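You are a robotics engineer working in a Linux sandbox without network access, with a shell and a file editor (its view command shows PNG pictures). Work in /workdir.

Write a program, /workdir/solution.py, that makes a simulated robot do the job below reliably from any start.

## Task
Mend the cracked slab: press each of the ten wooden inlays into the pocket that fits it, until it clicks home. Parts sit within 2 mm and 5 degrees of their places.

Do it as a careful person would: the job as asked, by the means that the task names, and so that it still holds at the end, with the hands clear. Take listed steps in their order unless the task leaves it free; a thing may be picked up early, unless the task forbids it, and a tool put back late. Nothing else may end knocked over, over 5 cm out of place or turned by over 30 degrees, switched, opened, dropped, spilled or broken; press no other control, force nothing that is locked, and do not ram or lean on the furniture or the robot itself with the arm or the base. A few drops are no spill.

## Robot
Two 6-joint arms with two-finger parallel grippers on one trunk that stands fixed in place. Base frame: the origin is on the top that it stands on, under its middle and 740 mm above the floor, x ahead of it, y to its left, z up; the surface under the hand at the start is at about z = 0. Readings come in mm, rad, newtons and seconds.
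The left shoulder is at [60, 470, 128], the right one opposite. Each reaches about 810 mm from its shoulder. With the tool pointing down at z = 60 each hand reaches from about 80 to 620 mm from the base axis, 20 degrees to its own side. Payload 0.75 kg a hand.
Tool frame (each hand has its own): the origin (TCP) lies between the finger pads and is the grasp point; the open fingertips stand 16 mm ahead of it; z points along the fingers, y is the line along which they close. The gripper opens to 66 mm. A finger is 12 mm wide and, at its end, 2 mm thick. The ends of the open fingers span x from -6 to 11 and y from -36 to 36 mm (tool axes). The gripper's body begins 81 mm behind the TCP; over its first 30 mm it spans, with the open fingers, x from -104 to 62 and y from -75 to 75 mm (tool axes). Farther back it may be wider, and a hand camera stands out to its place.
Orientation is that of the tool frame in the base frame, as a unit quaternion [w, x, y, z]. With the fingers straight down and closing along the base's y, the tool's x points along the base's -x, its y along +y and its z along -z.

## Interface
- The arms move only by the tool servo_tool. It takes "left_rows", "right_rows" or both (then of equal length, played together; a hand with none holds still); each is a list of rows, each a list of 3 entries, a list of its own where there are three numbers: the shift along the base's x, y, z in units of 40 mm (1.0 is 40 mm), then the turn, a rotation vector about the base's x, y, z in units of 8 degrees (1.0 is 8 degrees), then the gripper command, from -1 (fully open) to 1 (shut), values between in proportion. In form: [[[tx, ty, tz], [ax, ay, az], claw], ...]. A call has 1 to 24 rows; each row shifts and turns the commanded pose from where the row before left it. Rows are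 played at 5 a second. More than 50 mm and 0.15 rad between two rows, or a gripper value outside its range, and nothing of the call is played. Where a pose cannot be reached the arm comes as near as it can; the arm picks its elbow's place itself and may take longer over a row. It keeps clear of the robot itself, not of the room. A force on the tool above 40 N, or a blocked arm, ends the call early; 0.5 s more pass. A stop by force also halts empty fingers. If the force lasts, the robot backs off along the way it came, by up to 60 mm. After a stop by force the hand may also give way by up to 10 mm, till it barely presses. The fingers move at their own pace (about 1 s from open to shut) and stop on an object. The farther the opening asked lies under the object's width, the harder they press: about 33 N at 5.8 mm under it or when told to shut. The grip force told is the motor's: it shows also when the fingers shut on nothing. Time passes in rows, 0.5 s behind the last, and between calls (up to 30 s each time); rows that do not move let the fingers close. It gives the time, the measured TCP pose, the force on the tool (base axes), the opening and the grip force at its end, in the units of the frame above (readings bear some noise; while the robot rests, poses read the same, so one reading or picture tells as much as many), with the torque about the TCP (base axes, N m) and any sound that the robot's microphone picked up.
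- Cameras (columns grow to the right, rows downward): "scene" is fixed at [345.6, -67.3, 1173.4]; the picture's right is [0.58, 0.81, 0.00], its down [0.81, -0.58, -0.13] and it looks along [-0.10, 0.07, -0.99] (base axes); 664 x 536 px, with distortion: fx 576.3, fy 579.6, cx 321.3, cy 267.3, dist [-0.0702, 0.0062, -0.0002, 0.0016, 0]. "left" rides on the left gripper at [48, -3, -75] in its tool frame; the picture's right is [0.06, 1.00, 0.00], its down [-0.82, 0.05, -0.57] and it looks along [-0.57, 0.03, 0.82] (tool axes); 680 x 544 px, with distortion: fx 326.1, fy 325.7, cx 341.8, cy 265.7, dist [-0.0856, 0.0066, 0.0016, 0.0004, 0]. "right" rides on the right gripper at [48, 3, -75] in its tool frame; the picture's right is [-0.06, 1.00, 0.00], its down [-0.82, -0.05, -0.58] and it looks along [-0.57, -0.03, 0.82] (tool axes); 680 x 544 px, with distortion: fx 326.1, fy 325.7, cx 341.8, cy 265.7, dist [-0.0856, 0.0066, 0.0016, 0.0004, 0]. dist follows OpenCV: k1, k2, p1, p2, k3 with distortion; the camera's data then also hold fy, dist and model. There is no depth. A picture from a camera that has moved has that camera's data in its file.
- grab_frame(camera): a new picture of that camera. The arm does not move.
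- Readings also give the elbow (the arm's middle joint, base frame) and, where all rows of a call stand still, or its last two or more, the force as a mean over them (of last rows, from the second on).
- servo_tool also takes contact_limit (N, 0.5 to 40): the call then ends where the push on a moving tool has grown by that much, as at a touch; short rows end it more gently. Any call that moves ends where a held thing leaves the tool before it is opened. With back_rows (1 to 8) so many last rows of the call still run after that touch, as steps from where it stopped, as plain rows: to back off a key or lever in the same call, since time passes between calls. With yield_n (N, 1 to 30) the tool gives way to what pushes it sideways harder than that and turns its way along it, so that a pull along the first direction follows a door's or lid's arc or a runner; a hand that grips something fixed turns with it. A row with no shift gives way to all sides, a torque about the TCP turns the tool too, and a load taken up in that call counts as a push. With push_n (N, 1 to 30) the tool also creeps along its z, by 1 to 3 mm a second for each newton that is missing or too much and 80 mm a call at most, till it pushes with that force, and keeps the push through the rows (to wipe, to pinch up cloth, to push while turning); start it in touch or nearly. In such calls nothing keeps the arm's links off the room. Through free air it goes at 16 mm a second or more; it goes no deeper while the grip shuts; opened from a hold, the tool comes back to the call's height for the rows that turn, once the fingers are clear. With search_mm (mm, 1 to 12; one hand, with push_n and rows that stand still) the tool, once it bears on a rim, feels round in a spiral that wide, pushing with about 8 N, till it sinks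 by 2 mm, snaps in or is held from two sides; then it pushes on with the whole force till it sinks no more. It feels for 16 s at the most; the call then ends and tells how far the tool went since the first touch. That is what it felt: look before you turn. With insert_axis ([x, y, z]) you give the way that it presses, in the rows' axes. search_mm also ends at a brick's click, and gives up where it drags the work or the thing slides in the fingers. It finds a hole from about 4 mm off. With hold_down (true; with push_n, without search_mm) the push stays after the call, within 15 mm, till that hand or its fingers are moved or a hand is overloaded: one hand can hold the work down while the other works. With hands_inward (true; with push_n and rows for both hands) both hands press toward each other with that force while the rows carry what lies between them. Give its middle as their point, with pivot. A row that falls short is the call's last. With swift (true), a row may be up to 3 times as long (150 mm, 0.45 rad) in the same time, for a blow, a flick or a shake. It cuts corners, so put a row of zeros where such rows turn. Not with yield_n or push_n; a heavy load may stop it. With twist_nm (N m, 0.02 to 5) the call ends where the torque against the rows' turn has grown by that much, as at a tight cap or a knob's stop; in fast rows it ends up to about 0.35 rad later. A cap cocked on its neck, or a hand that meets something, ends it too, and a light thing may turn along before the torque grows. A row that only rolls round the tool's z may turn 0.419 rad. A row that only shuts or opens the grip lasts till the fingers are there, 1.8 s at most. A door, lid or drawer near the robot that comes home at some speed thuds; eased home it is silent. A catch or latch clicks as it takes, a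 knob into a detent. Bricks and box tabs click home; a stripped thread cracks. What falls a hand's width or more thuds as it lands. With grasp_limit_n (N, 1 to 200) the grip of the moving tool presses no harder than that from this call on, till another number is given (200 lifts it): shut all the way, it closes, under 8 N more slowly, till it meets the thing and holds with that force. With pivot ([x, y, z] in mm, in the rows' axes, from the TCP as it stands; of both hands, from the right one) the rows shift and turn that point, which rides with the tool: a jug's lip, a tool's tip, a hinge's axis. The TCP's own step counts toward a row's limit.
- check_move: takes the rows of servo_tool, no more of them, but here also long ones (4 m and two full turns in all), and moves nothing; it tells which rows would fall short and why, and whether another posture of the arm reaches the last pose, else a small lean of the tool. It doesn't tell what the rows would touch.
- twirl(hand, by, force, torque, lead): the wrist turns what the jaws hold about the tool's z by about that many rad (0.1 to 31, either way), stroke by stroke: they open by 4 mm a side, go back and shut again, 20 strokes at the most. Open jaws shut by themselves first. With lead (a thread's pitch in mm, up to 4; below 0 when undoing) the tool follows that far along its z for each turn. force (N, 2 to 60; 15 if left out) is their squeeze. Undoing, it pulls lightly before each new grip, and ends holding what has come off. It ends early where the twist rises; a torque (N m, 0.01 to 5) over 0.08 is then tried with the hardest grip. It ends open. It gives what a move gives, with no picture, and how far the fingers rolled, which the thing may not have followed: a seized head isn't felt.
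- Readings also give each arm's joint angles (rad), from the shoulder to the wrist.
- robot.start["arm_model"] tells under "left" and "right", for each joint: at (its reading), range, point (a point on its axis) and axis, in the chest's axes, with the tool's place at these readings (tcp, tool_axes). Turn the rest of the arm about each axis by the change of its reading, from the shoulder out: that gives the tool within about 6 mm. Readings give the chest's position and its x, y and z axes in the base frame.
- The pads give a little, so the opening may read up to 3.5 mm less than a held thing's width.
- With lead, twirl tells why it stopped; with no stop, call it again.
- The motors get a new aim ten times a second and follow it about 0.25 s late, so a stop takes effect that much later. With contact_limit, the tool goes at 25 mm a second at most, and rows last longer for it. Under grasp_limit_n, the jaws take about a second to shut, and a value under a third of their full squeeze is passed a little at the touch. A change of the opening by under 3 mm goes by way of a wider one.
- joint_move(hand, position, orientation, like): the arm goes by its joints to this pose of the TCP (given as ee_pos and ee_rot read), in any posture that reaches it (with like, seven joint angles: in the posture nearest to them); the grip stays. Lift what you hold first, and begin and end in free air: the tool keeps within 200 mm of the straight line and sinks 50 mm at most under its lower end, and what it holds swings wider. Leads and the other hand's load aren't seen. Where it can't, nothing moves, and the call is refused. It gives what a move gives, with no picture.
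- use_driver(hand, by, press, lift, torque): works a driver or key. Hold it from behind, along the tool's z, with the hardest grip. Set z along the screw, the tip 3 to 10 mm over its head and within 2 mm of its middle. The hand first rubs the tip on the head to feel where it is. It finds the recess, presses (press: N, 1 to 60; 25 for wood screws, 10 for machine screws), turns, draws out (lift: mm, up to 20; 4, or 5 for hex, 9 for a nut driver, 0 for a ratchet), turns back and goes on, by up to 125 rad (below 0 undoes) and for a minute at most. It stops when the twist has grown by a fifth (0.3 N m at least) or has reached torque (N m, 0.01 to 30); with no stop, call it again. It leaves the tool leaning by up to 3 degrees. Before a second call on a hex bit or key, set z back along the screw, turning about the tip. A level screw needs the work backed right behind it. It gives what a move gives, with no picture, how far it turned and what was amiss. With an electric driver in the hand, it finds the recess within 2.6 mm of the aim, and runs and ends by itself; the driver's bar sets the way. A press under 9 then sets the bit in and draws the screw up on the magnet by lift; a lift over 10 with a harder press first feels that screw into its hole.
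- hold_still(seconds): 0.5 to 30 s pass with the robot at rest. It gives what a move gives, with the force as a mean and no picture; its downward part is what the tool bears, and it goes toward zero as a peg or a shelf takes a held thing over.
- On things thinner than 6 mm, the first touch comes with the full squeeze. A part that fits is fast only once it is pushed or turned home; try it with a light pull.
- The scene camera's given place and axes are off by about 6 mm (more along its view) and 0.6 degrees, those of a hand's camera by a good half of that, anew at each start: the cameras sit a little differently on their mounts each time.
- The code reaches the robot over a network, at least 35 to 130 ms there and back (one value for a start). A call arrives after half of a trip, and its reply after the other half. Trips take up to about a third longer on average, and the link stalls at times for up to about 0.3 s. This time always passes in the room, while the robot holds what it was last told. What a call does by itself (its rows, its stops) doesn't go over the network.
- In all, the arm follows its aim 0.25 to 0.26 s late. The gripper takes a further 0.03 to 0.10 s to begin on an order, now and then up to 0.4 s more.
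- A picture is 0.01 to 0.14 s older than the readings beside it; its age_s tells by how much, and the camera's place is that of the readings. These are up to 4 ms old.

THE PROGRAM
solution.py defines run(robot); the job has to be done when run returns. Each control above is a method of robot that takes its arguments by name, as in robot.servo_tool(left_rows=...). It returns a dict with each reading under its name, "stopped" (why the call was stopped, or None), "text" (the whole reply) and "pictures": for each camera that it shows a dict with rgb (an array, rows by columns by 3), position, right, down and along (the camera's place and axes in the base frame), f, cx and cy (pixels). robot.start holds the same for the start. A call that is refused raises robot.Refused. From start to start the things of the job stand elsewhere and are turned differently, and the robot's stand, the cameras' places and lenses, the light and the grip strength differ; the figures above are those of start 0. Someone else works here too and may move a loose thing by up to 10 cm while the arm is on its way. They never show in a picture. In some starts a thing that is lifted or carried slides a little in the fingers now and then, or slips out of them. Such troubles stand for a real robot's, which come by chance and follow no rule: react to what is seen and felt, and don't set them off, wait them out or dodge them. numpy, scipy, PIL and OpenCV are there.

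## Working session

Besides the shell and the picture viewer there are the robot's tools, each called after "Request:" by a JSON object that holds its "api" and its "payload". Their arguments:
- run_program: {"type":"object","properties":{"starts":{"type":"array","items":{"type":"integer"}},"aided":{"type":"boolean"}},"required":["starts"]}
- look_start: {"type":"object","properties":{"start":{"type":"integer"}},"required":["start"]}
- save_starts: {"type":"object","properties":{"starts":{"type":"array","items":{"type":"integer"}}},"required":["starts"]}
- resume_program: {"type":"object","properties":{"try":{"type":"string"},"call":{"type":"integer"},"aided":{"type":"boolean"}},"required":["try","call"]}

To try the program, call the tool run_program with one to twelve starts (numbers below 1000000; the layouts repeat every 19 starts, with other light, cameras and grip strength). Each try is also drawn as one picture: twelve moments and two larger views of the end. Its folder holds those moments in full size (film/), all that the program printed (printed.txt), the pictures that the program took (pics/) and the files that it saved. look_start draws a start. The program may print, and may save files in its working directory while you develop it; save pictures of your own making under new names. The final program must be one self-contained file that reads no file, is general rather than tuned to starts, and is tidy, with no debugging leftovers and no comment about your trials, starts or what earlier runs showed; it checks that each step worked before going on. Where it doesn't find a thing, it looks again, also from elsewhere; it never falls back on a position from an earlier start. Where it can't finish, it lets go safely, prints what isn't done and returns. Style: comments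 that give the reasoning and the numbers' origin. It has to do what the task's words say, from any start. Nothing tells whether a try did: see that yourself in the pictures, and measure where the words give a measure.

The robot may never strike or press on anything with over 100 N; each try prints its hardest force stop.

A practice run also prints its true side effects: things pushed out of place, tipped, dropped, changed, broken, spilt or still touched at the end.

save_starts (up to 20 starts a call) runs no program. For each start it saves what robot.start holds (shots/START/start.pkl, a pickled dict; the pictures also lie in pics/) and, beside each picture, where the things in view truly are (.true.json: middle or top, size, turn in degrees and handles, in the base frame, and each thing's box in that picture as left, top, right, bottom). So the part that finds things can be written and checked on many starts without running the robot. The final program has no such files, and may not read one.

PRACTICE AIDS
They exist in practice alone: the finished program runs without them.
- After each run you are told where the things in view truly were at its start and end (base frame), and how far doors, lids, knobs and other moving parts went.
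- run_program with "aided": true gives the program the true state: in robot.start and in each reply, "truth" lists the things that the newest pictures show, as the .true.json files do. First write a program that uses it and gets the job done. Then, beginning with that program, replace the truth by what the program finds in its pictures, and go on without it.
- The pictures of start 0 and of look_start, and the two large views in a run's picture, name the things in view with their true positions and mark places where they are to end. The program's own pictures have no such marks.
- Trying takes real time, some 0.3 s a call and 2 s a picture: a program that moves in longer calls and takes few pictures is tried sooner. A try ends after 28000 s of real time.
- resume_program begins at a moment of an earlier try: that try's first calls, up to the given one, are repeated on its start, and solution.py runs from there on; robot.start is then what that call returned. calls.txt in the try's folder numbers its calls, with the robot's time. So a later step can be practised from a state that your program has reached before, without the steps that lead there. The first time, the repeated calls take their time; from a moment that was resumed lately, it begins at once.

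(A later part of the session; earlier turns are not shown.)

```bash
cd /workdir && cat arm.py
```

```text
from vis import *
from devlog import say, checkpoint, record

# ---------------------------------------------------------------------------
# One arm: its kinematics, the error of its readings, and its moves
# ---------------------------------------------------------------------------
JOINTS = [0, 1, 3, 4, 5, 6]    # the third entry of the readings is no joint
OPEN = 66.0
DOWN = pose(turn=(0, np.pi, 0))    # fingers down, closing along y
# How far a joint's aim may stray before friction lets it follow, from slow sweeps.
SLIDING = np.array([4.5, 9, 5, 1, 1, 3]) / 1000
STICKING = np.array([7, 13, 10, 6, 6, 8]) / 1000
JITTER = 0.001     # a joint that is moved at all stops about this far off
WRIST = np.array([0, 0, -200.0])    # where the last three axes meet, in the tool's frame
FULL_REACH = 590.0    # of the wrist: links of 306 and 300 mm, the elbow 25 degrees short of straight


class Trouble(Exception):
    """A step did not go as planned; the main loop takes stock and goes on."""


def pose_from(position, quaternion):
    w, x, y, z = quaternion
    return pose(position, Rotation.from_quat([x, y, z, w]).as_rotvec())


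def shifted(T, shift):
    return pose(shift) @ T


def backed(tool, distance):
    """The tool drawn back along its fingers."""
    return tool @ pose((0, 0, -distance))


def between(A, B, share):
    """The pose that far on the straight way from A to B."""
    T = pose(turn=share * turn_of(B @ inv(A))) @ A
    T[:3, 3] = A[:3, 3] + share * (B[:3, 3] - A[:3, 3])
    return T


def gap(A, B):
    """Shift and turn, in the base's axes, that take pose B to pose A."""
    return np.r_[A[:3, 3] - B[:3, 3], turn_of(A @ inv(B))]


class Chain:
    def __init__(self, start, side):
        model = start["arm_model"][side]
        chest = pose(start["chest position"])
        self.at = np.array(model["at"])[JOINTS]
        self.range = np.array(model["range"])[JOINTS]
        self.points = apply(chest, np.array(model["point"])[JOINTS])
        self.axes = unit(np.array(model["axis"], float)[JOINTS])
        self.tool = chest @ pose(model["tcp"], Rotation.from_matrix(np.array(model["tool_axes"]).T).as_rotvec())

    def forward(self, q):
        """The tool's pose at these joint angles, and its Jacobian."""
        turns = Rotation.from_rotvec(self.axes * (q - self.at)[:, None]).as_matrix()
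        T, points, axes = np.eye(4), [], []
        for R, point, axis in zip(turns, self.points, self.axes):
            points.append(apply(T, point))
            axes.append(T[:3, :3] @ axis)
            step = np.eye(4)
            step[:3, :3], step[:3, 3] = R, point - R @ point
            T = T @ step
        T = T @ self.tool
        return T, np.vstack([np.cross(axes, T[:3, 3] - np.array(points)).T, np.array(axes).T])

    def inverse(self, goal, q):
        """Joint angles near q that reach the goal, or None."""
        q = np.array(q, float)
        for _ in range(40):
            T, J = self.forward(q)
            step = np.linalg.solve(J + 1e-9 * np.eye(6), gap(goal, T))
            q += step * min(1, 0.4 / max(np.abs(step).max(), 1e-9))
            if np.abs(step).max() < 1e-5:
                return q
        return None


class Arm:
    # The readings' error: six joint offsets, a shift and turn in the base's axes and
    # a shift and turn in the tool's. This fits the slab's pictures to 0.3 mm, 0.1 degrees.
    ERROR_SPREAD = np.r_[np.array([2, 1, 1, 3.5, 2, 3]) * DEG, [15, 15, 6], [0.7 * DEG] * 3, [1.5] * 3, [0.5 * DEG] * 3]

    def __init__(self, robot, side):
        self.robot, self.side = robot, side
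        self.sign = 1 if side == "left" else -1
        self.chain = Chain(robot.start, side)
        self.take(robot.start)
        self.aim = self.read
        self.lead = np.zeros(6)    # how far each joint's aim is ahead of the joint
        self.grip = OPEN
        view = View(robot.start["pictures"][side])
        self.nominal_mount = inv(self.read) @ view.told
        self.mount = inv(find_mount(view, self.nominal_mount, self.opening).T)
        self.error = np.zeros(18)
        self.sightings = []
        self.held = None           # the inlay in the fingers, with its pose in the tool's frame
        self.clicked = False       # a catch has snapped in, and has not popped out since
        self.sounds = []           # whether a catch snapped or popped, and where the tool was then

    def take(self, reply):
        side = self.side
        self.reply = reply
        self.read = pose_from(reply[side + "_ee_pos"], reply[side + "_ee_rot"])
        # The pose is told more finely than the joint angles are.
        q = np.array(reply[side + "_joint angles"])[JOINTS]
        T, J = self.chain.forward(q)
        self.q = q + np.clip(np.linalg.lstsq(J, gap(self.read, T), rcond=None)[0], -0.005, 0.005)
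        self.opening = reply[side + "_gripper_width"]
        self.force = np.array(reply[side + "_wrist_force"])  # dev

    def listen(self, reply):
        heard = " ".join(line for line in reply["text"].splitlines() if line.startswith("heard"))
        for sound in re.findall("snap|click|pop", heard):
            self.clicked = sound != "pop"
            self.sounds.append((self.clicked, self.tool[:3, 3]))

    @property
    def empty(self):
        return self.opening < 3

    # -- where the tool truly is

    def corrected(self, read, q, error=None):
        e = self.error if error is None else error
        T = self.chain.forward(q + e[:6])[0] @ inv(self.chain.forward(q)[0]) @ read @ pose(e[12:15], e[15:])
        T[:3, :3] = pose(turn=e[9:12])[:3, :3] @ T[:3, :3]
        return shifted(T, e[6:9])

    @property
    def tool(self):
        return self.corrected(self.read, self.q)

    def learn(self, sighting, tool):
        """Refit the readings' error with one more true pose of the tool."""
        self.sightings.append((*sighting, tool))
        noise = np.r_[[0.4] * 3, [0.12 * DEG] * 3]

        def misses(e):
            return np.concatenate([gap(self.corrected(read, q, e), seen) / noise
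                                   for read, q, seen in self.sightings])

        e = self.error
        for _ in range(3):
            r = misses(e)
            J = np.array([(misses(e + d) - r) * 1e3 for d in np.diag(self.ERROR_SPREAD) * 1e-3]).T
            weight = np.repeat(1 / (1 + (r.reshape(-1, 6) ** 2).mean(1) / 9), 6)
            step = np.linalg.solve(J.T @ (J * weight[:, None]) + np.eye(18),
                                   -J.T @ (weight * r) - e / self.ERROR_SPREAD)
            e = e + step * self.ERROR_SPREAD
        self.error = e

    @property
    def shoulder(self):
        return self.chain.points[1] + self.error[6:9]

    def solve(self, tool):
        """Joint readings, within their ranges or not, at which the tool truly has this pose; None if there are none."""
        e = self.error
        T = shifted(tool, -e[6:9])
        T[:3, :3] = pose(turn=-e[9:12])[:3, :3] @ T[:3, :3]
        T = T @ inv(pose(e[12:15], e[15:]))
        out = apply(T, WRIST) - self.chain.points[1]
        seed = np.array([-self.sign * np.arctan2(out[1], out[0]), 0.3, 1.6, 0, 1.2, 0])
        seeded, J = self.chain.forward(seed)
        seed[5] = turn_of(T @ inv(seeded)) @ J[3:, 5]
        q = self.chain.inverse(T, seed)
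        if q is None:
            return None
        q = q - e[:6]
        q[5] = (q[5] + np.pi) % (2 * np.pi) - np.pi
        return q

    def eased(self, q, spare):
        """The nearest joint readings that are clear of the stops, of a straight elbow and of a straight wrist."""
        low = np.maximum(self.chain.range[:, 0] + 0.1 * spare, (-4, -4, 0.5 * spare, -1.5, 0.35 * spare, -4))
        high = np.minimum(self.chain.range[:, 1] - 0.1 * spare, (4, 4, 4, 1.5, 4, 4))
        return np.clip(q, low, high)

    def joints_for(self, tool, spare=1.0):
        """Good joint readings for this pose of the tool; None if there are none."""
        q = self.solve(tool)
        return q if q is not None and (q == self.eased(q, spare)).all() else None

    def tool_at(self, q):
        return self.corrected(self.chain.forward(q)[0], q)

    def within_reach(self, tool):
        """The pose, drawn level towards the shoulder and turned away from the joints' stops as far as need be."""
        for _ in range(8):
            out = apply(tool, WRIST) - self.shoulder
            excess = np.linalg.norm(out[:2]) - np.sqrt(FULL_REACH ** 2 - out[2] ** 2)
            tool = shifted(tool, np.r_[-max(excess, 0) * unit(out[:2]), 0])
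            q = self.solve(tool)
            if q is None or (q == self.eased(q, 0.3)).all():
                break
            tool = pose(tool[:3, 3], turn_of(self.tool_at(self.eased(q, 0.7))))
        return tool

    def way(self, tools):
        """Joint angles along the way through these poses; None if there is no such way.

        The first and last joints turn evenly and the rest goes straight, so that
        long ways bend round the shoulder and the wrist never winds past its stop.
        """
        knots = [self.q]
        for tool in tools:
            start, goal = knots[-1], self.joints_for(tool, spare=0.2)
            if goal is None:
                return None
            spin = (goal - start) * (1, 0, 0, 0, 0, 1)
            A, B = self.chain.forward(start)[0], self.chain.forward(goal - spin)[0]
            n = int(np.linalg.norm(gap(A, B)[:3]) / 30 + np.abs(goal - start).max() / 0.15) + 1
            q = start
            for s in np.arange(1, n + 1) / n:
                q = self.chain.inverse(between(A, B, s), q)
                if q is None:
                    return None
                knots.append(q + s * spin)
        return np.array(knots)

    # -- moves

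    def play(self, aims, grip=None, **options):
        """Send the aim through these poses (in the readings' frame), a row each."""
        if grip is not None:
            self.grip = grip
        claw = float(np.clip(1 - 2 * self.grip / OPEN, -1, 1))
        rows = []
        for aim in aims:
            step, self.aim = gap(aim, self.aim), aim
            # A row may be 50 mm and 0.15 rad long.
            parts = int(max(np.linalg.norm(step[:3]) / 49, np.linalg.norm(step[3:]) / 0.147)) + 1
            rows += [[(step[:3] / parts / 40).tolist(), (step[3:] / parts / (8 * DEG)).tolist(), claw]] * parts
        for first in range(0, len(rows), 24):
            self.take(self.robot.servo_tool(**{self.side + "_rows": rows[first:first + 24]}, **options))
            self.listen(self.reply)
            if self.reply["stopped"]:
                self.lead = np.zeros(6)    # after a stop the robot aims where the arm is
                if "search_mm" not in options:    # a search always tells why it ended
                    raise Trouble(self.reply["stopped"])

    def drive(self, joints, grip=None, **options):
        """Move the aims through these joint angles.

        Sag and earlier stops leave the robot's aim unknown by some millimetres, so each
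        move starts afresh from the readings and from the lead that friction allows.
        """
        before, last = self.q, self.q + self.lead
        self.aim = self.chain.forward(last)[0]
        self.play([self.chain.forward(q)[0] for q in joints], grip, **options)
        if self.held and self.empty:
            raise Trouble(f"the {self.held.kind.name} has slipped out")
        for q in joints:
            self.lead, last = np.clip(self.lead + q - last, -SLIDING, SLIDING), q
        self.lead = np.where(np.abs(self.q - before) > 3 * STICKING, self.lead,
                             np.clip(last - self.q, -STICKING, STICKING))

    def follow(self, knots, grip=None, speed=35.0):
        """Move along a way at so many mm a row, with each aim leading its joint."""
        poses = [self.chain.forward(q)[0] for q in knots]
        steps = np.array([gap(B, A) for A, B in zip(poses, poses[1:])])
        rows = np.r_[0, np.cumsum(np.maximum(np.linalg.norm(steps[:, :3], axis=1) / speed,
                                             np.linalg.norm(steps[:, 3:], axis=1) / 0.11) + 1e-6)]
        ticks = np.linspace(0, rows[-1], int(rows[-1]) + 2)
        path = np.array([np.interp(ticks, rows, column) for column in knots.T]).T
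        aims, lead = [], self.lead
        for last, q in zip(path, path[1:]):
            lead = np.where(np.abs(q - last) > 0.001, np.sign(q - last) * SLIDING, lead)
            aims.append(q + lead)
        self.drive(aims + aims[-1:], grip)

    def go(self, tool, grip=None, speed=30.0):
        knots = self.way([tool])
        if knots is None:
            raise Trouble("out of reach")
        self.follow(knots, grip, speed)

    def stay(self, rows, grip=None, **options):
        self.play([self.aim] * rows, grip, **options)

    def nudge(self, miss, tolerance):
        """Take up a small miss of the tool (base axes) with as few joints as will do."""
        J = self.chain.forward(self.q)[1] / tolerance[:, None]
        miss = miss / tolerance
        best = None
        for moving in itertools.product((False, True), repeat=6):
            moving = np.array(moving)
            step = np.zeros(6)
            # Each step comes out about a third wrong, so large ones that cancel are no use.
            A, doubt = J[:, moving], (J[:, moving] ** 2).sum(0)
            step[moving] = np.linalg.solve(A.T @ A + np.diag(0.06 * doubt), A.T @ miss)
            cost = (((miss - J @ step) ** 2).sum() + doubt @ (JITTER ** 2 + 0.06 * step[moving] ** 2)
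                    + 0.3 * moving.sum())
            if best is None or cost < best[0]:
                best = cost, step
        step = best[1]
        way = np.sign(step)
        lead = np.where(way == 0, 0.6 * self.lead, way * np.maximum(way * self.lead, 0.8 * SLIDING) + 0.6 * step)
        self.drive([self.q + lead] * 2)

    def settle(self, tool, tolerance, tries=8):
        for _ in range(tries):
            miss = gap(tool, self.tool)
            if (np.abs(miss) < tolerance).all():
                say('      settled',_,np.round(miss/np.r_[1,1,1,DEG,DEG,DEG],1))
                return True
            self.nudge(miss, tolerance)
        say('      unsettled',np.round(gap(tool, self.tool)/np.r_[1,1,1,DEG,DEG,DEG],1))
        return False

    def swung_up(self, tool, mm):
        """The pose from which dip() leads to this one."""
        q = self.joints_for(tool, spare=0.2)
        if q is None:
            raise Trouble("out of reach")
        q[1] += mm / self.chain.forward(q)[1][2, 1]
        return self.tool_at(q)

    def dip(self, mm):
        """Go down by the shoulder alone. Several joints would each break loose in their
        own time, and take the tool 1 to 2 mm aside."""
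        turn = -mm / self.chain.forward(self.q)[1][2, 1]
        aims = np.tile(self.q + 0.6 * self.lead, (5, 1))
        aims[:, 1] = self.q[1] + np.sign(turn) * SLIDING[1] + turn * np.array([0.25, 0.5, 0.75, 1, 1])
        self.drive(aims)

    def withdraw(self, tool):
        """Leave the work. After pressing, the robot's aim lies deep, so one move may fall short."""
        tool = self.within_reach(tool)
        for _ in range(3):
            self.go(tool, speed=12)
            if self.tool[2, 3] > tool[2, 3] - 6:
                return

    def press(self, forces):
        """Press straight down, harder each time, till something clicks; then ease off."""
        for force in forces:
            if not self.clicked:
                self.push(6, force)
        self.push(3, 2)

    def push(self, rows, force, **options):
        self.stay(rows, push_n=force, insert_axis=[0, 0, -1], **options)
        say('      push', force, *options, self.tool[:3, 3], self.force, self.clicked)

    def look(self):
        reply = self.robot.grab_frame(camera=self.side)
        self.listen(reply)
        view = View(reply["pictures"][self.side])
        view.blocked = view.cover([apply(inv(self.mount), s) for s in finger_solids(self.opening)], 5)
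        view.sighting = (view.told @ inv(self.nominal_mount), self.q)
        view.camera = self.corrected(*view.sighting) @ self.mount
        return view
```

```bash
cd /workdir && cat plan.py
```

```text
from arm import *

# ---------------------------------------------------------------------------
# What is known of the table, and where the hand fits
# ---------------------------------------------------------------------------
GRIP_DEPTH = 7.5      # of the fingertips below the inlay's top; 10 mm stay above the slab
HEADROOM = 18         # the arm may sag 6 mm below its way


def lattice(*spans):
    """Points at most 25 mm apart that fill a box."""
    return np.array(list(itertools.product(*(np.linspace(a, b, int((b - a) / 25) + 2) for a, b in spans))))


# The hand in the tool's frame: rail, motor, camera and wrist, as the pictures show them.
BODY = np.concatenate([lattice((-35, 35), (-74, 74), (-105, -81)), lattice((-110, -40), (-30, 30), (-150, -81)),
                       lattice((41, 65), (-24, 24), (-110, -70)), lattice((-36, 36), (-36, 36), (-210, -140))])


def finger_points(opening):
    rings = [(16, -2, 8, 2.4), (8, -5, 9.5, 5.7), (0, -8, 11, 9), (-12, -12, 13.5, 14),
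             (-24, -17, 16, 19), (-42, -24, 22, 42), (-72, -32, 31, 44)]    # z, from x, to x, thickness
    return np.array([(x, side * (opening / 2 + y), z) for z, x0, x1, thickness in rings
                     for x in (x0, x1) for y in (0, thickness) for side in (-1, 1)])


def inlay_points(kind):
    return lattice((-kind.length / 2, kind.length / 2), (-kind.width / 2, kind.width / 2), (0, INLAY_HEIGHT))


def symmetries(kind):
    """The turns that leave an inlay's shape as it is."""
    return poses_round(yaw=range(0, 360, 15 if kind.round else 180))


class Room:
    def __init__(self, arms):
        self.arms = arms
        self.slab = None
        self.borders = None    # the table's least and greatest x and y
        self.loose = []
        self.started = []      # kinds in their pockets that have not clicked yet
        self.seated = []
        self.fallen = {}       # kinds that have fallen and are not found yet, and where from
        self.sought = False    # whether they have been looked for since the last one fell
        self.upset = set()     # kinds that may have turned over
        self.relays = Counter()    # how often each kind has been set down
        self.shunned = []      # the tool's poses in steps that failed

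    @property
    def filled(self):
        return self.seated + self.started

    @property
    def missing(self):
        return [kind for kind in KINDS if kind not in self.filled]

    @property
    def unknown(self):
        """The kinds that have not been made out anywhere."""
        return [kind for kind in self.missing if not any(piece.sharp and piece.kind == kind for piece in self.loose)]

    @property
    def lost(self):
        held = [arm.held for arm in self.arms if arm.held]
        return bool(self.fallen) or len(self.missing) > len(self.loose + held)

    @property
    def inlays(self):
        return self.loose + [Piece(kind, self.slab @ seat(kind)) for kind in self.filled]

    @property
    def cruise(self):
        """A height that clears everything; a lost inlay may lie on its side on the others."""
        tops = [apply(piece.T, SHAPES[piece.kind].corners)[:, 2].max() for piece in self.loose]
        return max(tops + [SLAB_TOP + PROUD + 30 * self.lost]) + HEADROOM

    def relief(self, points):
        """Height of the table, the slab, a pocket's floor or a seated inlay under points."""
        cells = np.rint(np.clip(apply(inv(self.slab), points), -250, 250)).astype(int) + 250
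        return height_map(tuple(self.filled))[cells[..., 0], cells[..., 1]]

    def fixed_clearance(self, points):
        """Distance of points from the wall at the table's far edge and from the robot's stand."""
        middle = np.mean([arm.shoulder[:2] for arm in self.arms], axis=0)
        # Uprights as x and y, radius and height: the trunk, its foot, each arm's plate and column.
        uprights = [(middle + (-80, 0), 22, 2000), (middle + (-75, 0), 52, 35)]
        for arm in self.arms:
            uprights += [(arm.shoulder[:2] + (-15, 0), 100, 25), (arm.shoulder[:2], 70, 200)]
        gaps = [np.maximum(np.linalg.norm(points[..., :2] - xy, axis=-1) - radius, points[..., 2] - top)
                for xy, radius, top in uprights]
        return np.min(gaps + [self.borders[1][0] - 10 - points[..., 0]], axis=0)

    def clearance(self, points, inlays, top=SLAB_TOP + PROUD):
        """Distance of points from the fixed things, from the slab up to that top, and from these inlays."""
        slab = np.maximum(beyond_slab(apply(inv(self.slab), points)), points[..., 2] - top)
        return np.min([self.fixed_clearance(points), slab] + [piece.distance(points) for piece in inlays], axis=0)

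    def strain(self, arm, tools):
        """Cost of the stretch: the straighter the arm, the more it sags."""
        reach = np.linalg.norm(placed(tools, WRIST[None])[:, 0] - arm.shoulder, axis=1)
        return np.where(reach > FULL_REACH, np.inf, (np.maximum(reach - 530, 0) / 28) ** 2)

    def aversion(self, tools):
        """Cost that makes a new attempt differ from those that failed."""
        cost = np.zeros(len(tools))
        for failed in self.shunned:
            near = np.linalg.norm(tools[:, :3, 3] - failed[:3, 3], axis=1) < 40
            cost += 6 * near * np.exp(-((tools[:, :3, :3] - failed[:3, :3]) ** 2).sum((1, 2)) / 0.15)
        return cost

    def effort(self, arm, tools, opening=None, skip=None):
        """Cost of tool poses for stretch, earlier failures and crowding; infinite where they won't do."""
        cost = self.strain(arm, tools) + self.aversion(tools)
        near = np.isfinite(cost)
        if near.any():
            body = placed(tools[near], BODY)
            room = np.minimum(self.clearance(body, self.loose), body[..., 2]).min(1)
            cost[near] += np.where(room < 8, np.inf, (np.maximum(38 - room, 0) / 10) ** 2)
            if opening is not None:
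                fingers = placed(tools[near], finger_points(opening))
                others = [piece for piece in self.inlays if piece is not skip]
                room = np.minimum(self.clearance(fingers, others, SLAB_TOP), fingers[..., 2]).min(1)
                cost[near] += np.where(room < -3, np.inf, (np.maximum(10 - room, 0) / 3) ** 2)
        return cost

    def above_ground(self, tool, opening):
        """The tool, raised as far as its fingertips need to stay off the table or the slab."""
        tips = apply(tool, finger_points(opening)[:16])
        ground = SLAB_TOP * (beyond_slab(apply(inv(self.slab), tips)) < -3)
        return shifted(tool, (0, 0, max((ground + 1.5 - tips[:, 2]).max(), 0)))

    def in_pocket(self, piece):
        x, y, z = apply(inv(self.slab), piece.middle) - (*piece.kind.pocket, 0)
        return np.hypot(x, y) < 3 and z < 8

    def obstructed(self, piece):
        """Whether another inlay lies on or next to this one's pocket."""
        points = apply(self.slab @ pose((*piece.kind.pocket, 0)), inlay_points(piece.kind))
        return any(other.distance(points).min() < 20 for other in self.loose if other is not piece and not other.plain)

    def add(self, piece):
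        """Enter an inlay that has been made out, in place of vaguer sightings of it."""
        self.loose = [old for old in self.loose
                      if (old.kind != piece.kind if old.sharp else piece.distance(old.middle) > 12)] + [piece]
        if self.fallen.pop(piece.kind, None) is not None or not piece.plain:
            self.upset.add(piece.kind)
        return piece

    def lose(self, piece):
        """Take note that an inlay has to be found anew."""
        self.loose = [other for other in self.loose if other is not piece]
        self.fallen[piece.kind], self.sought = piece.middle, False

    def note(self, view, found, tolerance):
        """Bring the list of loose inlays up to date with what a picture shows."""
        table = view.colours[0]
        found, kept = list(found), []
        for old in self.loose:
            new = min(found, key=lambda piece: np.linalg.norm(piece.middle - old.middle), default=None)
            distance = np.inf if new is None else np.linalg.norm(new.middle - old.middle)
            pixels = view.pixels(old.middle + lifted(old.kind.outline()[:, ::-1] * 0.2, 0))
            if distance < 25:
                found.remove(new)
                kept.append(old if not old.plain or old.sharp and not new.sharp and distance < tolerance else new)
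            elif not (view.shows(pixels).all() and table[tuple(pixels.astype(int).T[::-1])].all()):
                kept.append(old)    # hidden, but not seen to be gone
        self.loose = kept + found


# ---------------------------------------------------------------------------
# Choosing a grasp, a way into the pocket, or a place to hand the inlay over
# ---------------------------------------------------------------------------
MOST_LEAN = 20      # degrees, for pressing in; the fingertips' corners then still clear the slab
LONGEST_PINCH = OPEN - 9
RELEASE = 20        # mm by which the jaws open to let go
RELAY = 9           # the cost of setting an inlay down on the way; an easy grasp costs 0 to 2
QUARTER_TURN = 25   # the cost of each quarter turn that an inlay still needs to lie right way up


@dataclass
class Grasp:
    cost: float
    arm: Arm
    piece: Piece
    tool: np.ndarray      # the tool's pose in the inlay's frame, before the fingers shut
    held: np.ndarray      # the inlay's pose in the tool's frame, after it
    opening: float
    width: float          # of the inlay between the fingers
    at_waist: bool


def grip_pose(lean, roll=0, depth=GRIP_DEPTH):
    """The tool in an inlay's frame: fingers across the waist, leaning along the length."""
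    tip = INLAY_HEIGHT - depth + 5 * abs(np.sin(lean * DEG))    # the tip is 10 mm wide
    return pose((0, 0, tip), (roll * DEG, 0, 0)) @ pose(turn=(0, lean * DEG, 0)) @ DOWN @ pose(-TIP)


def well_held(held):
    """Whether a grip will do for pressing in: at least 4 mm deep, but leaving most of the pocket's depth free."""
    tips = apply(inv(held.T), finger_points(0)[:8])[:, 2].min()
    return held.sharp and 9 < tips < INLAY_HEIGHT - 4 and -held.T[2, 2] > np.cos((MOST_LEAN + 4) * DEG)


def own_crowding(arm, q, opening):
    """Cost of nearing the arm's own column, which the robot keeps clear of by its readings.

    The radii are those at which check_move begins to object, give or take 12 mm.
    """
    points = apply(arm.chain.forward(q)[0], np.concatenate([finger_points(opening), BODY]))
    radius = np.linalg.norm(points[:, :2] - arm.chain.points[0, :2], axis=1)
    room = (radius - np.interp(points[:, 2], (20, 65, 110), (117, 102, 83))).min()
    return np.inf if room < -10 else (max(16 - room, 0) / 3) ** 2


def cheapest(arm, tools, costs, opening=30):
    """Index and cost of the best pose that the arm can take."""
    best, least = None, np.inf
    for i in np.argsort(costs)[:40]:
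        q = arm.joints_for(tools[i]) if costs[i] < least else None
        cost = np.inf if q is None else costs[i] + own_crowding(arm, q, opening)
        if cost < least:
            best, least = i, cost
    return best, least


def plan_seating(room, arm, kind, held):
    """The best way round for a held inlay in its pocket: its pose on the slab's top, and the cost."""
    places = pose((*kind.pocket, 0)) @ symmetries(kind)
    tools = room.slab @ places @ inv(held)
    costs = room.effort(arm, tools) + room.strain(arm, pose((0, 0, 25)) @ tools) / 4
    i, cost = cheapest(arm, tools, costs)
    return (None if i is None else places[i]), cost


def seating_cost(room, arm, kind):
    """What it costs this arm to seat an inlay that it has grasped well."""
    return min(plan_seating(room, arm, kind, inv(grip_pose(lean)))[1] + (lean / 12) ** 2 for lean in (0, -14, 14))


def relay_cost(room, kind):
    """What it costs to set an inlay down and let the better placed arm seat it; more each time."""
    return RELAY * (1 + room.relays[kind] / 2) + min(min(seating_cost(room, arm, kind) for arm in room.arms), 100)


def plan_grasp(room, arm, piece):
    """The arm's best grasp across the waist, counting what must follow; None if there is none.

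    Beyond the plain reach the tool leans outward. The jaws then also come in askew,
    and turn the inlay into line as they shut.
    """
    kind, best = piece.kind, None
    side = FLIP if piece.T[2, 2] < 0 else np.eye(4)
    relay, width = relay_cost(room, kind), kind.waist or kind.width
    plain = [(lean, 0, 0) for lean in (0, -7, 7, -14, 14, -MOST_LEAN, MOST_LEAN)]
    steep = [(lean, 0, 0) for lean in (-28, 28, -35, 35)]
    askew = [] if kind.round else [(lean, roll, skew) for lean in (0, -20, 20, -28, 28, -35, 35)
                                   for roll in (0, -12, 12, -22, 22) for skew in (0, -18, 18, -35, 35) if roll or skew]
    for lean, roll, skew in plain + steep + askew:
        direct = (lean, roll, skew) in plain
        cost = (lean / 12) ** 2 + (roll / 5) ** 2 + (skew / 12) ** 2
        if best is not None and cost + relay * (not direct) >= best.cost:
            continue
        # A grasp that only serves to move the inlay may go deeper, and is the surer for it.
        depth = GRIP_DEPTH if direct else INLAY_HEIGHT / 2
        opening = width + (15 if kind.round else 20) + 0.55 * abs(skew)
        turns = side @ symmetries(kind) @ pose(turn=(0, 0, skew * DEG)) @ grip_pose(lean, roll, depth)
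        tools = piece.T @ turns
        tilt = (np.maximum(np.arccos(-tools[:, 2, 2].clip(-1, 1)) - 35 * DEG, 0) / (3 * DEG)) ** 2
        costs = room.effort(arm, tools, opening, piece) + tilt
        i, effort = cheapest(arm, tools, costs, opening)
        if i is None:
            continue
        held = inv(side @ grip_pose(lean, 0, depth))
        seating = plan_seating(room, arm, kind, held)[1] if direct and piece.plain else np.inf
        cost += effort + min(seating, relay + landing(kind, held)[1])
        if best is None or cost < best.cost:
            best = Grasp(cost, arm, piece, turns[i], held, opening, width, True)
    return best


def landing(kind, held):
    """The best pose in which the hand can set a held inlay on the table, and its cost."""
    tool, options = inv(held), []
    for up in faces_of(kind, -tool[:3, 2]):
        floor = (SHAPES[kind].corners @ up).min()
        room = (apply(tool, BODY) @ up).min() - floor
        # From its side, an inlay too long for the jaws has to be stood on end first.
        turns = 1 - up[2] + abs(up[1]) * (kind.length > LONGEST_PINCH)
        cost = QUARTER_TURN * turns + (max(26 - room, 0) / 5) ** 2 + 1000 * (room < 10)
        options.append((pose((0, 0, -floor)) @ turned_up(up), cost))
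    return min(options, key=lambda option: option[1])


def pinches(kind, up):
    """Grasps through the middle of an inlay that has this side up: their cost, the tool's pose, the width.

    The hand can lean 38 degrees with its motor down and 52 with its camera down before
    it nears the table. So one grasp can give an inlay a quarter turn about the jaws' line.
    """
    if kind.round:
        lines = [unit(np.cross(up, EZ))] if abs(up[2]) < 0.95 else poses_round(yaw=range(0, 180, 20))[:, :3, 0]
        lines = [(line, kind.width) for line in lines]
    else:
        lines = [(EY, kind.waist)] + [(EX, kind.length)] * (kind.length <= LONGEST_PINCH)
    for (line, width), side, lean in itertools.product(lines + [(EZ, INLAY_HEIGHT)], (-1, 1), (-38, -25, -12, 0, 12, 25, 38)):
        y = side * line
        z = pose(turn=y * lean * DEG)[:3, :3] @ unit(y * (y @ up) - up)
        if abs(line @ up) > 0.72 or line is EY and abs(z[2]) < 0.55:
            continue    # a jaw would have to get under it, or would meet a wing
        # Entering at the waist's edge, a slanting finger bears on both flanks of the notch.
        tip = (z - np.sign(z[2]) * EZ) * INLAY_HEIGHT / 2 if line is EY else 3 * z
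        tool = MIDDLE @ pose(tip)
        tool[:3, :3] = np.c_[np.cross(y, z), y, z]
        tool = tool @ pose(-TIP)
        yield (lean / 30) ** 2 + landing(kind, inv(tool))[1], tool, width


def plan_pinch(room, arm, piece):
    """The arm's best grasp to turn an inlay, or to move it from an awkward place; None if there is none."""
    grasps, relay = [], relay_cost(room, piece.kind)
    for cost, tool, width in pinches(piece.kind, piece.T[2, :3]):
        opening = min(width + 22, OPEN)
        tools = room.above_ground(piece.T @ tool, opening)[None]
        held = inv(tools[0]) @ piece.T
        # Of one that lies in a pocket, the pads may not reach the widest part.
        x, y, z = (apply(held, SHAPES[piece.kind].edges.at) - TIP).T
        between_pads = y[(np.abs(x) < 5) & (z < -2)]
        i, effort = cheapest(arm, tools, room.effort(arm, tools, opening, piece), opening)
        if i is not None and len(between_pads):
            cost += (tools[0, 2, 3] - (piece.T @ tool)[2, 3]) + 15 * max(width - 1 - np.ptp(between_pads), 0)
            grasps.append(Grasp(3 + cost + effort + relay, arm, piece, tool, inv(tool), opening, width, False))
    return min(grasps, key=lambda grasp: grasp.cost, default=None)


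def plan_set_down(room, arm):
    """A free place for the held inlay from which the next grasp leads on; None if there is none."""
    kind, held = arm.held.kind, arm.held.T
    attitude, _ = landing(kind, held)
    spots = lattice((90, 600), (-450, 450))
    spots = spots[room.clearance(lifted(spots, 0), room.loose) > kind.width / 2 + 15]
    places = np.tile(poses_round(yaw=range(0, 360, 20)), (len(spots), 1, 1))
    places[:, :2, 3] = np.repeat(spots, 18, axis=0)
    places = places @ attitude
    tools = places @ inv(held)
    if attitude[2, 2] > 0.9:
        nexts = [((lean / 10) ** 2 + min(seating_cost(room, other, kind), 100), other, grip_pose(lean))
                 for other in room.arms for lean in (0, -14, 14)]
    else:
        best = sorted(pinches(kind, attitude[2, :3]), key=lambda pinch: pinch[0])[:2]
        nexts = [(cost - best[0][0], other, tool) for other in room.arms for cost, tool, _ in best]
    free = room.clearance(placed(places, inlay_points(kind)), room.loose).min(1)
    # From a doubtful grip it may work its way out, so the way there should then be short.
    far = np.linalg.norm(places[:, :3, 3] - arm.tool[:3, 3], axis=1) / (300 if arm.held.sharp else 60)
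    costs = far + np.where(free < 10, np.inf, (np.maximum(30 - free, 0) / 8) ** 2)
    # Stretch is quick to reckon, and tells which places are worth a closer look.
    rough = costs + room.strain(arm, tools) + np.min([cost + room.strain(other, places @ grip)
                                                      for cost, other, grip in nexts], axis=0)
    place, least = None, np.inf
    for short in np.array_split(np.argsort(rough)[:4000], 16):
        if rough[short[0]] > least - 1:
            break
        here = costs[short] + room.effort(arm, tools[short], min(arm.opening + RELEASE, OPEN))
        here += [np.inf if cost > least or arm.joints_for(tool) is None else 0 for cost, tool in zip(here, tools[short])]
        short, here = short[here < least], here[here < least]
        for cost, other, grip in nexts:
            grips = places[short] @ grip
            i, total = cheapest(other, grips, here + cost + room.effort(other, grips, kind.width + 20))
            if total < least and cheapest(arm, tools[short[[i]]], [0])[1] < 3:
                place, least = places[short[i]], total
    return place


def plan_touch(room, point, tip, piece=None):
    """The arm, and its tool's pose or None, that best bring a point of the tool's frame to a place.

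    If that is on a loose inlay, the shut fingers keep clear of what is round it.
    """
    turns = np.array([pose(point, (0, 0, yaw * DEG)) @ pose(turn=(0, lean * DEG, 0))
                      for yaw in range(0, 360, 30) for lean in (0, -12, 12, -24, 24)])
    tools = turns @ DOWN @ pose(-tip)
    costs = (np.arccos(turns[:, 2, 2].clip(-1, 1)) / (12 * DEG)) ** 2 + (1 - turns[:, 0, 0]) / 4
    plans = [(*cheapest(arm, tools, costs + room.effort(arm, tools, piece and 0, piece)), arm) for arm in room.arms]
    i, _, arm = min(plans, key=lambda plan: plan[1])
    return arm, (None if i is None else tools[i])


def plan_drag(room, piece):
    """The level shift of 40 mm along which an inlay on the table gets the most room round it."""
    points = apply(piece.T, inlay_points(piece.kind))
    others = [other for other in room.loose if other is not piece]
    ways = poses_round(yaw=range(0, 360, 15))[:, :3, 0] * 40
    # The straight way to the table's middle breaks a tie, and so keeps it from the table's edge.
    inward = unit(np.r_[room.borders.mean(0) - piece.middle[:2], 0])
    return max(ways, key=lambda way: way @ inward / 40 + sum(
        min(room.clearance(points + share * way, others).min(), 25) for share in (0.25, 0.5, 1)))


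def plan_way(room, arm, goal):
    """Joint angles of a way to the goal: straight up, across at a safe height, straight down."""
    points = np.concatenate([finger_points(arm.opening), BODY]
                            + ([apply(arm.held.T, inlay_points(arm.held.kind))] if arm.held else []))
    first, last = arm.tool, goal
    # Half-way round from one lean to another, other parts hang lowest.
    lowest = min((points @ between(first, last, share)[2, :3]).min() for share in (0, 0.25, 0.5, 0.75, 1))

    def raised(tool):
        return arm.within_reach(shifted(tool, (0, 0, max(room.cruise - lowest - tool[2, 3], 0))))

    def drawn_in(tool):
        # Within this patch the hand may turn freely, clear of trunk, shoulder and wall.
        out = tool[:2, 3] - arm.shoulder[:2]
        xy = arm.shoulder[:2] + unit(out) * np.clip(np.linalg.norm(out), 300, 420)
        return arm.within_reach(shifted(tool, np.r_[np.maximum(xy, (230, -np.inf)) - tool[:2, 3], 10]))

    def margin(knots):
        tools = np.array([arm.tool_at(q) for q in knots])
        return room.fixed_clearance(placed(tools, BODY)).min(1)

    first, last = raised(first), raised(last)
    ways = [arm.way([first, *via, last, goal]) for via in ([], [drawn_in(first), drawn_in(last)])]
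    ways = [knots for knots in ways if knots is not None]
    if not ways:
        raise Trouble("no way there")
    return max(ways, key=lambda knots: min(margin(knots).min(), *(margin(knots[[0, -1]]) - 3), 30))
```

```bash
cd /workdir && sed -n 1,330p job.py
```

```text
from plan import *

# ---------------------------------------------------------------------------
# The job
# ---------------------------------------------------------------------------
# Misses of the tool that may remain (x, y, z in mm, then the turns). An inlay's
# chamfer and its play let it in from 1.3 mm off.
GRASP_TOLERANCE = np.r_[1.6, 1.6, 1.0, 1.5 * DEG, 1.5 * DEG, 2.5 * DEG]
PRESS_TOLERANCE = np.r_[1.2, 1.2, 3.0, 3 * DEG, 3 * DEG, 6 * DEG]
IN_VIEW = np.array([-50, 0, 85.0])    # in the middle of a hand's picture, 190 mm from its camera
U = np.r_[1, 1, 1, DEG, DEG, DEG]  # dev


class Job:
    def __init__(self, robot):
        self.robot = robot
        self.arms = [Arm(robot, side) for side in ("left", "right")]
        self.room = Room(self.arms)
        self.scene_camera = None
        self.parked = []
        self.surveyed = False  # the table has been looked over since the last mishap
        self.attempt = None    # the tool's pose in the step at hand
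        self.presses = Counter()
        self.misses = Counter()    # grasps of each kind that came to nothing

    # -- getting about

    @property
    def busy(self):
        return next((arm for arm in self.arms if arm not in self.parked), None)

    def travel(self, arm, goal, grip=None):
        for other in self.arms:
            if other is not arm:
                self.park(other)
        if arm in self.parked:
            self.parked.remove(arm)
        arm.follow(plan_way(self.room, arm, arm.within_reach(goal)), grip, 25 if arm.held else 35)

    def park(self, arm):
        """High in front of its shoulder an arm hides least of the table."""
        if arm not in self.parked:
            arm.follow(plan_way(self.room, arm, pose((*arm.shoulder[:2] + (230, 0), 260)) @ DOWN), speed=44)
            self.parked.append(arm)

    # -- the whole table

    def scene_view(self):
        return View(self.robot.grab_frame(camera="scene")["pictures"]["scene"])

    def take_bearings(self, view):
        """From here on all places are reckoned from the slab as this scene picture shows it."""
        room = self.room
        fit = locate_slab(view, room.filled)
        room.slab = level(view.told @ fit.T, SLAB_TOP)
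        self.scene_camera = view.camera = room.slab @ inv(fit.T)
        room.borders = np.percentile(view.ground(0)[view.colours[0]], (0.3, 99.7), axis=0)
        say('bearings %.2f' % fit.share, six(room.slab) / U, room.borders.ravel())

    def find_slab(self, view):
        """Take the slab's place from a scene picture."""
        room = self.room
        view.camera = self.scene_camera
        fit = fit_slab(view, room.slab, room.filled, spread(3, (0.1, 0.1, 1)), reach=4)
        if fit.share < 0.6:
            fit = best_fit([fit, locate_slab(view, room.filled)])
        say('  scene slab %.2f' % fit.share, gap(view.camera @ fit.T, room.slab) / U)
        if fit.share < 0.35:
            raise Trouble("the slab is not to be seen")
        # From over a metre away its distance is the least sure; it lies on the table.
        seen = view.camera @ fit.T
        sight = seen[:3, 3] - view.camera[:3, 3]
        room.slab = level(shifted(seen, sight * (SLAB_TOP - seen[2, 3]) / sight[2]), SLAB_TOP)

    def survey(self):
        for arm in self.arms:
            self.park(arm)
        view, room = self.scene_view(), self.room
        self.find_slab(view)
        self.surveyed = True
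        room.borders = np.percentile(view.ground(0)[view.colours[0]], (0.3, 99.7), axis=0)
        room.note(view, find_pieces(view, room.slab, room.borders, room.missing or KINDS), 14)
        say('survey', [(p.kind.name[0] + p.kind.name[-2:], *p.middle[:2].round().astype(int).tolist()) for p in room.loose])
        return view

    # -- the readings' error

    def sight(self, arm, view):
        """Learn the tool's true pose from a picture of the slab."""
        slab = self.room.slab
        prior = inv(view.camera) @ slab
        # Unmeasured, the camera is up to 9 degrees and 30 mm off; one sighting halves that.
        across, roll, depth = (16, 9, 12) if not arm.sightings else (8, 6, 6) if len(arm.sightings) < 3 else (4, 0, 0)
        distance = (SLAB_TOP - view.camera[2, 3]) / view.camera[2, 2]
        swings = np.array([pose(np.array([b, -a, 0]) * distance / 2, (a / 2, b / 2, 0))
                           for a, b in itertools.product(steps(across, 1.3) * DEG, repeat=2)])
        guesses = swings[:, None] @ poses_round(z=steps(depth, 12), yaw=steps(roll, 3)) @ prior
        fit = fit_slab(view, slab, self.room.filled, spread(15, 4), guesses.reshape(-1, 4, 4), 16)
        say('  sight', arm.side, '%.2f %d' % (fit.share, fit.count), gap(slab @ inv(fit.T), view.camera) / U)
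        if fit.share > 0.7 and fit.count > 250:
            arm.learn(view.sighting, slab @ inv(fit.T) @ inv(arm.mount))

    def calibrate(self, arm):
        """Look at the slab's nearer half with the hand turned and leant in different ways."""
        arm.sightings, arm.error = [], np.zeros(18)
        slab = self.room.slab
        end = np.sign(slab[:2, 1] @ (arm.shoulder - slab[:3, 3])[:2])
        # Along the slab (mm); the hand's turn, lean and roll (degrees); the camera's distance (mm).
        looks = [(110, 0, 0, 0, 250), (130, -80, 0, 0, 210), (150, 0, 15, 15, 200), (90, 100, -10, 0, 200),
                 (140, 30, 0, 0, 280), (160, -40, 0, -10, 240), (120, 60, 10, 0, 230)]
        for along, yaw, lean, roll, distance in looks:
            if len(arm.sightings) < 4:
                tool = pose(turn=(0, 0, arm.sign * yaw * DEG)) @ pose(turn=(arm.sign * roll * DEG, lean * DEG, 0)) @ DOWN
                tool = shifted(tool, apply(slab, (0, end * along, 0)) - apply(tool @ arm.mount, (0, 0, distance)))
                if arm.joints_for(arm.within_reach(tool)) is not None:
                    self.travel(arm, tool)
                    self.sight(arm, arm.look())
        if len(arm.sightings) < 3:
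            raise Trouble(f"the {arm.side} camera does not find the slab")

    def prepare(self):
        if self.room.slab is not None:    # a second try, with the arms out of the camera's way
            for arm in self.arms:
                self.park(arm)
        self.take_bearings(self.scene_view())
        slab = self.room.slab
        for arm in self.arms:
            self.calibrate(arm)
        self.survey()
        # The measures hold only if the slab has lain still meanwhile.
        if np.linalg.norm(gap(self.room.slab, slab) * (1, 1, 0, 0, 0, SLAB_HALF_LENGTH)) > 3:
            raise Trouble("the slab has moved")

    # -- looking closely

    def refit(self, view, piece, reach):
        """Measure an inlay anew, within so many mm of where it was seen."""
        room, kind = self.room, piece.kind
        if room.in_pocket(piece):    # there it shows too little of itself, but stays with the slab
            on_slab = inv(room.slab) @ piece.T
            piece.T = self.fit_pocket(view, kind) @ on_slab
            return
        fit = fit_loose(view, kind, piece.T, reach, 1 if piece.square else 4, room.relief)
        say('  refit %.2f %d' % (fit.share, fit.count), gap(view.camera @ fit.T @ MIDDLE, piece.T @ MIDDLE) / U)
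        record(self, 'refit', self.busy, view, kind=kind, T=piece.T, fit=fit, filled=room.filled)
        if fit.share < 0.6:
            room.lose(piece)
            raise Trouble(f"the {kind.name} is not where it was")
        piece.T = squared(kind, view.camera @ fit.T) if piece.square else view.camera @ fit.T

    def identify_plain(self, view, seen):
        """Settle the kind and pose of an inlay that seems to lie flat on the table; None if it doesn't."""
        alike = [kind for kind in self.room.missing if kind.round == seen.kind.round]
        for kind in sorted(alike, key=lambda kind: abs(kind.length - seen.kind.length))[:3]:
            fit = fit_loose(view, kind, seen.T, 12, 1, self.room.relief)
            piece = Piece(kind, squared(kind, view.camera @ fit.T))
            say('  examine', kind.name, '%.2f %d' % (fit.share, fit.count), gap(view.camera @ fit.T, seen.T) / U)
            # An inlay of another size may fit as well, but then seems to lie above or below the table.
            if fit.share > 0.7 and abs(piece.T[2, 3]) < 7:
                return piece
        return None

    def identify_fallen(self, view, patch):
        """Find which of the inlays not accounted for shows at a patch of points, and how it lies; None if none does."""
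        room = self.room
        slab = inv(view.camera) @ room.slab
        explained = view.blocked | view.lines(edges_on_slab(inv(slab)[:3, 3], room.filled), slab)
        for piece in room.loose:
            if piece.sharp:
                explained |= SHAPES[piece.kind].cover(view, inv(view.camera) @ piece.T, 3)
        fits = []
        for kind in [*room.fallen, *(kind for kind in room.unknown if kind not in room.fallen)]:
            fit = find_fallen(view, kind, patch, room.relief, explained)
            say('  identify', kind.name, *(('%.2f %d' % (fit.share, fit.count), six(view.camera @ fit.T @ MIDDLE) / U) if fit else ()))
            if fit and fit.share > 0.7:
                fits.append((fit, kind))
                if fit.share > 0.8 or kind in room.fallen:
                    break
        record(self, 'identify', self.busy, view, patch=patch, xy=patch.mean(0), fits=fits, loose=room.loose, filled=room.filled, fallen=dict(room.fallen))
        if not fits:
            return None
        fit, kind = max(fits, key=lambda pair: pair[0].merit)
        piece = Piece(kind, view.camera @ fit.T @ (FLIP if (view.camera @ fit.T)[2, 2] < 0 else np.eye(4)))
        return Piece(kind, squared(kind, piece.T)) if piece.square else piece

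    def identify_started(self, view, patch):
        """Whether a patch of points is an inlay that has come to stand in its own pocket."""
        room = self.room
        for kind in room.unknown:
            if np.linalg.norm(patch.mean(0)[:2] - (room.slab @ seat(kind))[:2, 3]) < kind.length / 2:
                home = self.fit_pocket(view, kind) @ seat(kind)
                fit = fit_in_pocket(view, kind, home)
                say('  in pocket?', kind.name, '%.2f %d' % (fit.share, fit.count), six(inv(home) @ view.camera @ fit.T) / U)
                if fit.share > 0.8 and well_in(home, view.camera @ fit.T):
                    room.fallen.pop(kind, None)
                    room.started.append(kind)
                    return True
        return False

    def examine(self, view, piece):
        """Look closely at an inlay: is it still there, and of the kind that it seemed? None if not."""
        room = self.room
        if not piece.plain:
            self.refit(view, piece, 8)
            return piece
        room.note(view, [p for p in find_pieces(view, room.slab, room.borders, room.missing) if p.sharp], 0)
        seen = min(room.loose, key=lambda p: np.linalg.norm(p.middle - piece.middle), default=None)
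        if seen is None or np.linalg.norm(seen.middle - piece.middle) > 25:
            return None
        room.loose.remove(seen)
        seen = self.identify_plain(view, seen) or self.identify_fallen(view, seen.middle[None])
        return seen and room.add(seen)

    def hunt(self):
        """Look for a lost inlay: where the scene shows wood, then over the slab, then over the table."""
        room = self.room
        room.sought = True
        spots = [patch.mean(0)[:2] for patch in find_strays(self.survey(), room.slab, room.inlays)[:3]]
        spots += [piece.middle[:2] for piece in room.loose if not piece.sharp]
        spots.sort(key=lambda xy: min((np.linalg.norm(xy - at[:2]) for at in room.fallen.values()), default=0))
        spots += [apply(room.slab, (0, y, 0))[:2] for y in (-180, -90, 0, 90, 180)]    # 90 mm show between the fingers
        spots += [np.array([x, y]) for x in (110, 300, 490) for y in (-540, -340, -120, 120, 340, 540)
                  if room.clearance(np.array([x, y, 0.0]), []) > 0]
        for spot in spots:
            say('hunt', spot)
            arm, tool = plan_touch(room, (*spot, SLAB_TOP), IN_VIEW)
            if tool is None:
                continue
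            self.travel(arm, tool, OPEN)
            view = arm.look()
            room.shunned.append(tool)    # another time, look from another side
            # A fallen inlay's outline may pass for that of another kind lying flat.
            found = find_pieces(view, room.slab, room.borders, room.missing)
            room.note(view, [Piece(p.kind, p.T, False) for p in found if np.linalg.norm(p.middle[:2] - spot) < 130], 14)
            for piece in [piece for piece in room.loose if not piece.sharp or piece.kind in room.fallen]:
                if np.linalg.norm(piece.middle[:2] - spot) < 80:
                    self.examine(view, piece)
            for patch in find_strays(view, room.slab, room.inlays)[:3]:
                near = np.linalg.norm(patch.mean(0)[:2] - spot) < 130
                if room.lost and near and not self.identify_started(view, patch):
                    piece = self.identify_fallen(view, patch)
                    if piece:
                        room.add(piece)
            if not room.lost:
                return
        raise Trouble("an inlay is nowhere to be seen")

    # -- picking up

    def choose(self, pieces):
        """The cheapest grasp; changing arms takes a little longer."""
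        grasps = []
        for plan in (plan_grasp, plan_pinch):
            grasps += filter(None, (plan(self.room, arm, piece) for piece in pieces for arm in self.arms))
            if any(grasp.cost < RELAY for grasp in grasps):
                break
        return min(grasps, key=lambda grasp: grasp.cost + 1.5 * (grasp.arm is not self.busy), default=None)

    def pick(self, grasp):
        arm, room = grasp.arm, self.room
        self.attempt = grasp.piece.T @ grasp.tool
        self.travel(arm, backed(self.attempt, 70), OPEN)
        piece = self.examine(arm.look(), grasp.piece)
        if piece is None:
            raise Trouble("the inlay is not where it was")
        grasp = self.choose([piece])
        if grasp is None or grasp.arm is not arm:
            return
        kind, self.attempt = piece.kind, piece.T @ grasp.tool
        usual = piece.plain and grasp.at_waist
        above = backed(self.attempt, 19 if usual else 32)
        grip = min(max(grasp.opening, kind.width + 16), OPEN)
        if np.linalg.norm(gap(above, arm.tool)[3:]) > 20 * DEG:
            self.travel(arm, above, grip)
        else:
            arm.go(arm.within_reach(above), grip)
        self.refit(arm.look(), piece, 4)
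        tool = room.above_ground(piece.T @ grasp.tool, grasp.opening)
        arm.go(tool, grasp.opening, speed=8)
        arm.settle(tool, GRASP_TOLERANCE, 5)
        self.misses[kind] += 1
        if np.abs(gap(tool, arm.tool)[:3]).max() > 3.5:
            raise Trouble(f"the fingers don't get round the {kind.name}")
        arm.stay(1, grip=0)
        say('  shut', arm.opening, grasp.width)
        # The pads give by up to 3.5 mm, and in a waist their edges bear a little to its sides.
        if not -4 < arm.opening - grasp.width < 9:
            room.lose(piece)
            raise Trouble(f"the fingers missed the {kind.name}")
        self.misses[kind] = 0
        room.loose.remove(piece)
        arm.held, arm.clicked = Piece(kind, inv(tool) @ piece.T @ grasp.tool @ grasp.held), False
        arm.go(arm.within_reach(shifted(arm.tool, (0, 0, 22))), speed=10)
        arm.held.sharp = usual and self.fit_held(arm, arm.look(), GREENER, slide=5, swing=0 if kind.round else 6)

    def drag(self, piece):
        """Draw an inlay out of a tight place, with the shut fingertips on its top."""
        room = self.room
        self.misses[piece.kind] = 0
        arm, tool = plan_touch(room, piece.top, TIP, piece)
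        if tool is None:
            room.lose(piece)
            raise Trouble(f"the {piece.kind.name} is out of reach")
        self.attempt = tool
        self.travel(arm, backed(tool, 40), OPEN)
        self.refit(arm.look(), piece, 8)
        tool = shifted(tool, piece.top - apply(tool, TIP))
        way = plan_drag(room, piece)
        say('drag', piece.kind.name, piece.top, way)
        room.lose(piece)
        arm.go(shifted(tool, (0, 0, 12)), grip=2, speed=8)
        arm.settle(shifted(tool, (0, 0, 11)), PRESS_TOLERANCE, 4)
        arm.go(shifted(tool, (0, 0, -2)), speed=3)
        arm.play([shifted(arm.aim, share * way) for share in np.linspace(0, 1, 12)], push_n=3, insert_axis=[0, 0, -1])
        say('  dragged', gap(arm.tool, tool) / U, arm.force)
        arm.withdraw(shifted(arm.tool, (0, 0, 25)))

    def fit_held(self, arm, view, mix, slide, swing=0):
        """Measure the inlay in the fingers, where it may have slid (mm) and swung (degrees) by so much.

        A small swing looks much like a slide, above all on a round one.
        Against the slab's grain and pockets the old measure stands unless a new one fits
        clearly better. The answer is False if the inlay isn't made out within these limits.
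        """
        kind, prior = arm.held.kind, inv(arm.mount) @ arm.held.T
        fingers = [walls_of(apply(inv(arm.mount), solid)) for solid in finger_solids(arm.opening)]
        pads = inv(arm.held.T) @ pose(TIP - EZ * GRIP_DEPTH / 2)
        moves = poses_round(x=steps(slide, 1.5), z=steps(slide, 1.5), pitch=steps(swing, 3))
        guesses = prior @ pads @ moves @ inv(pads)
```

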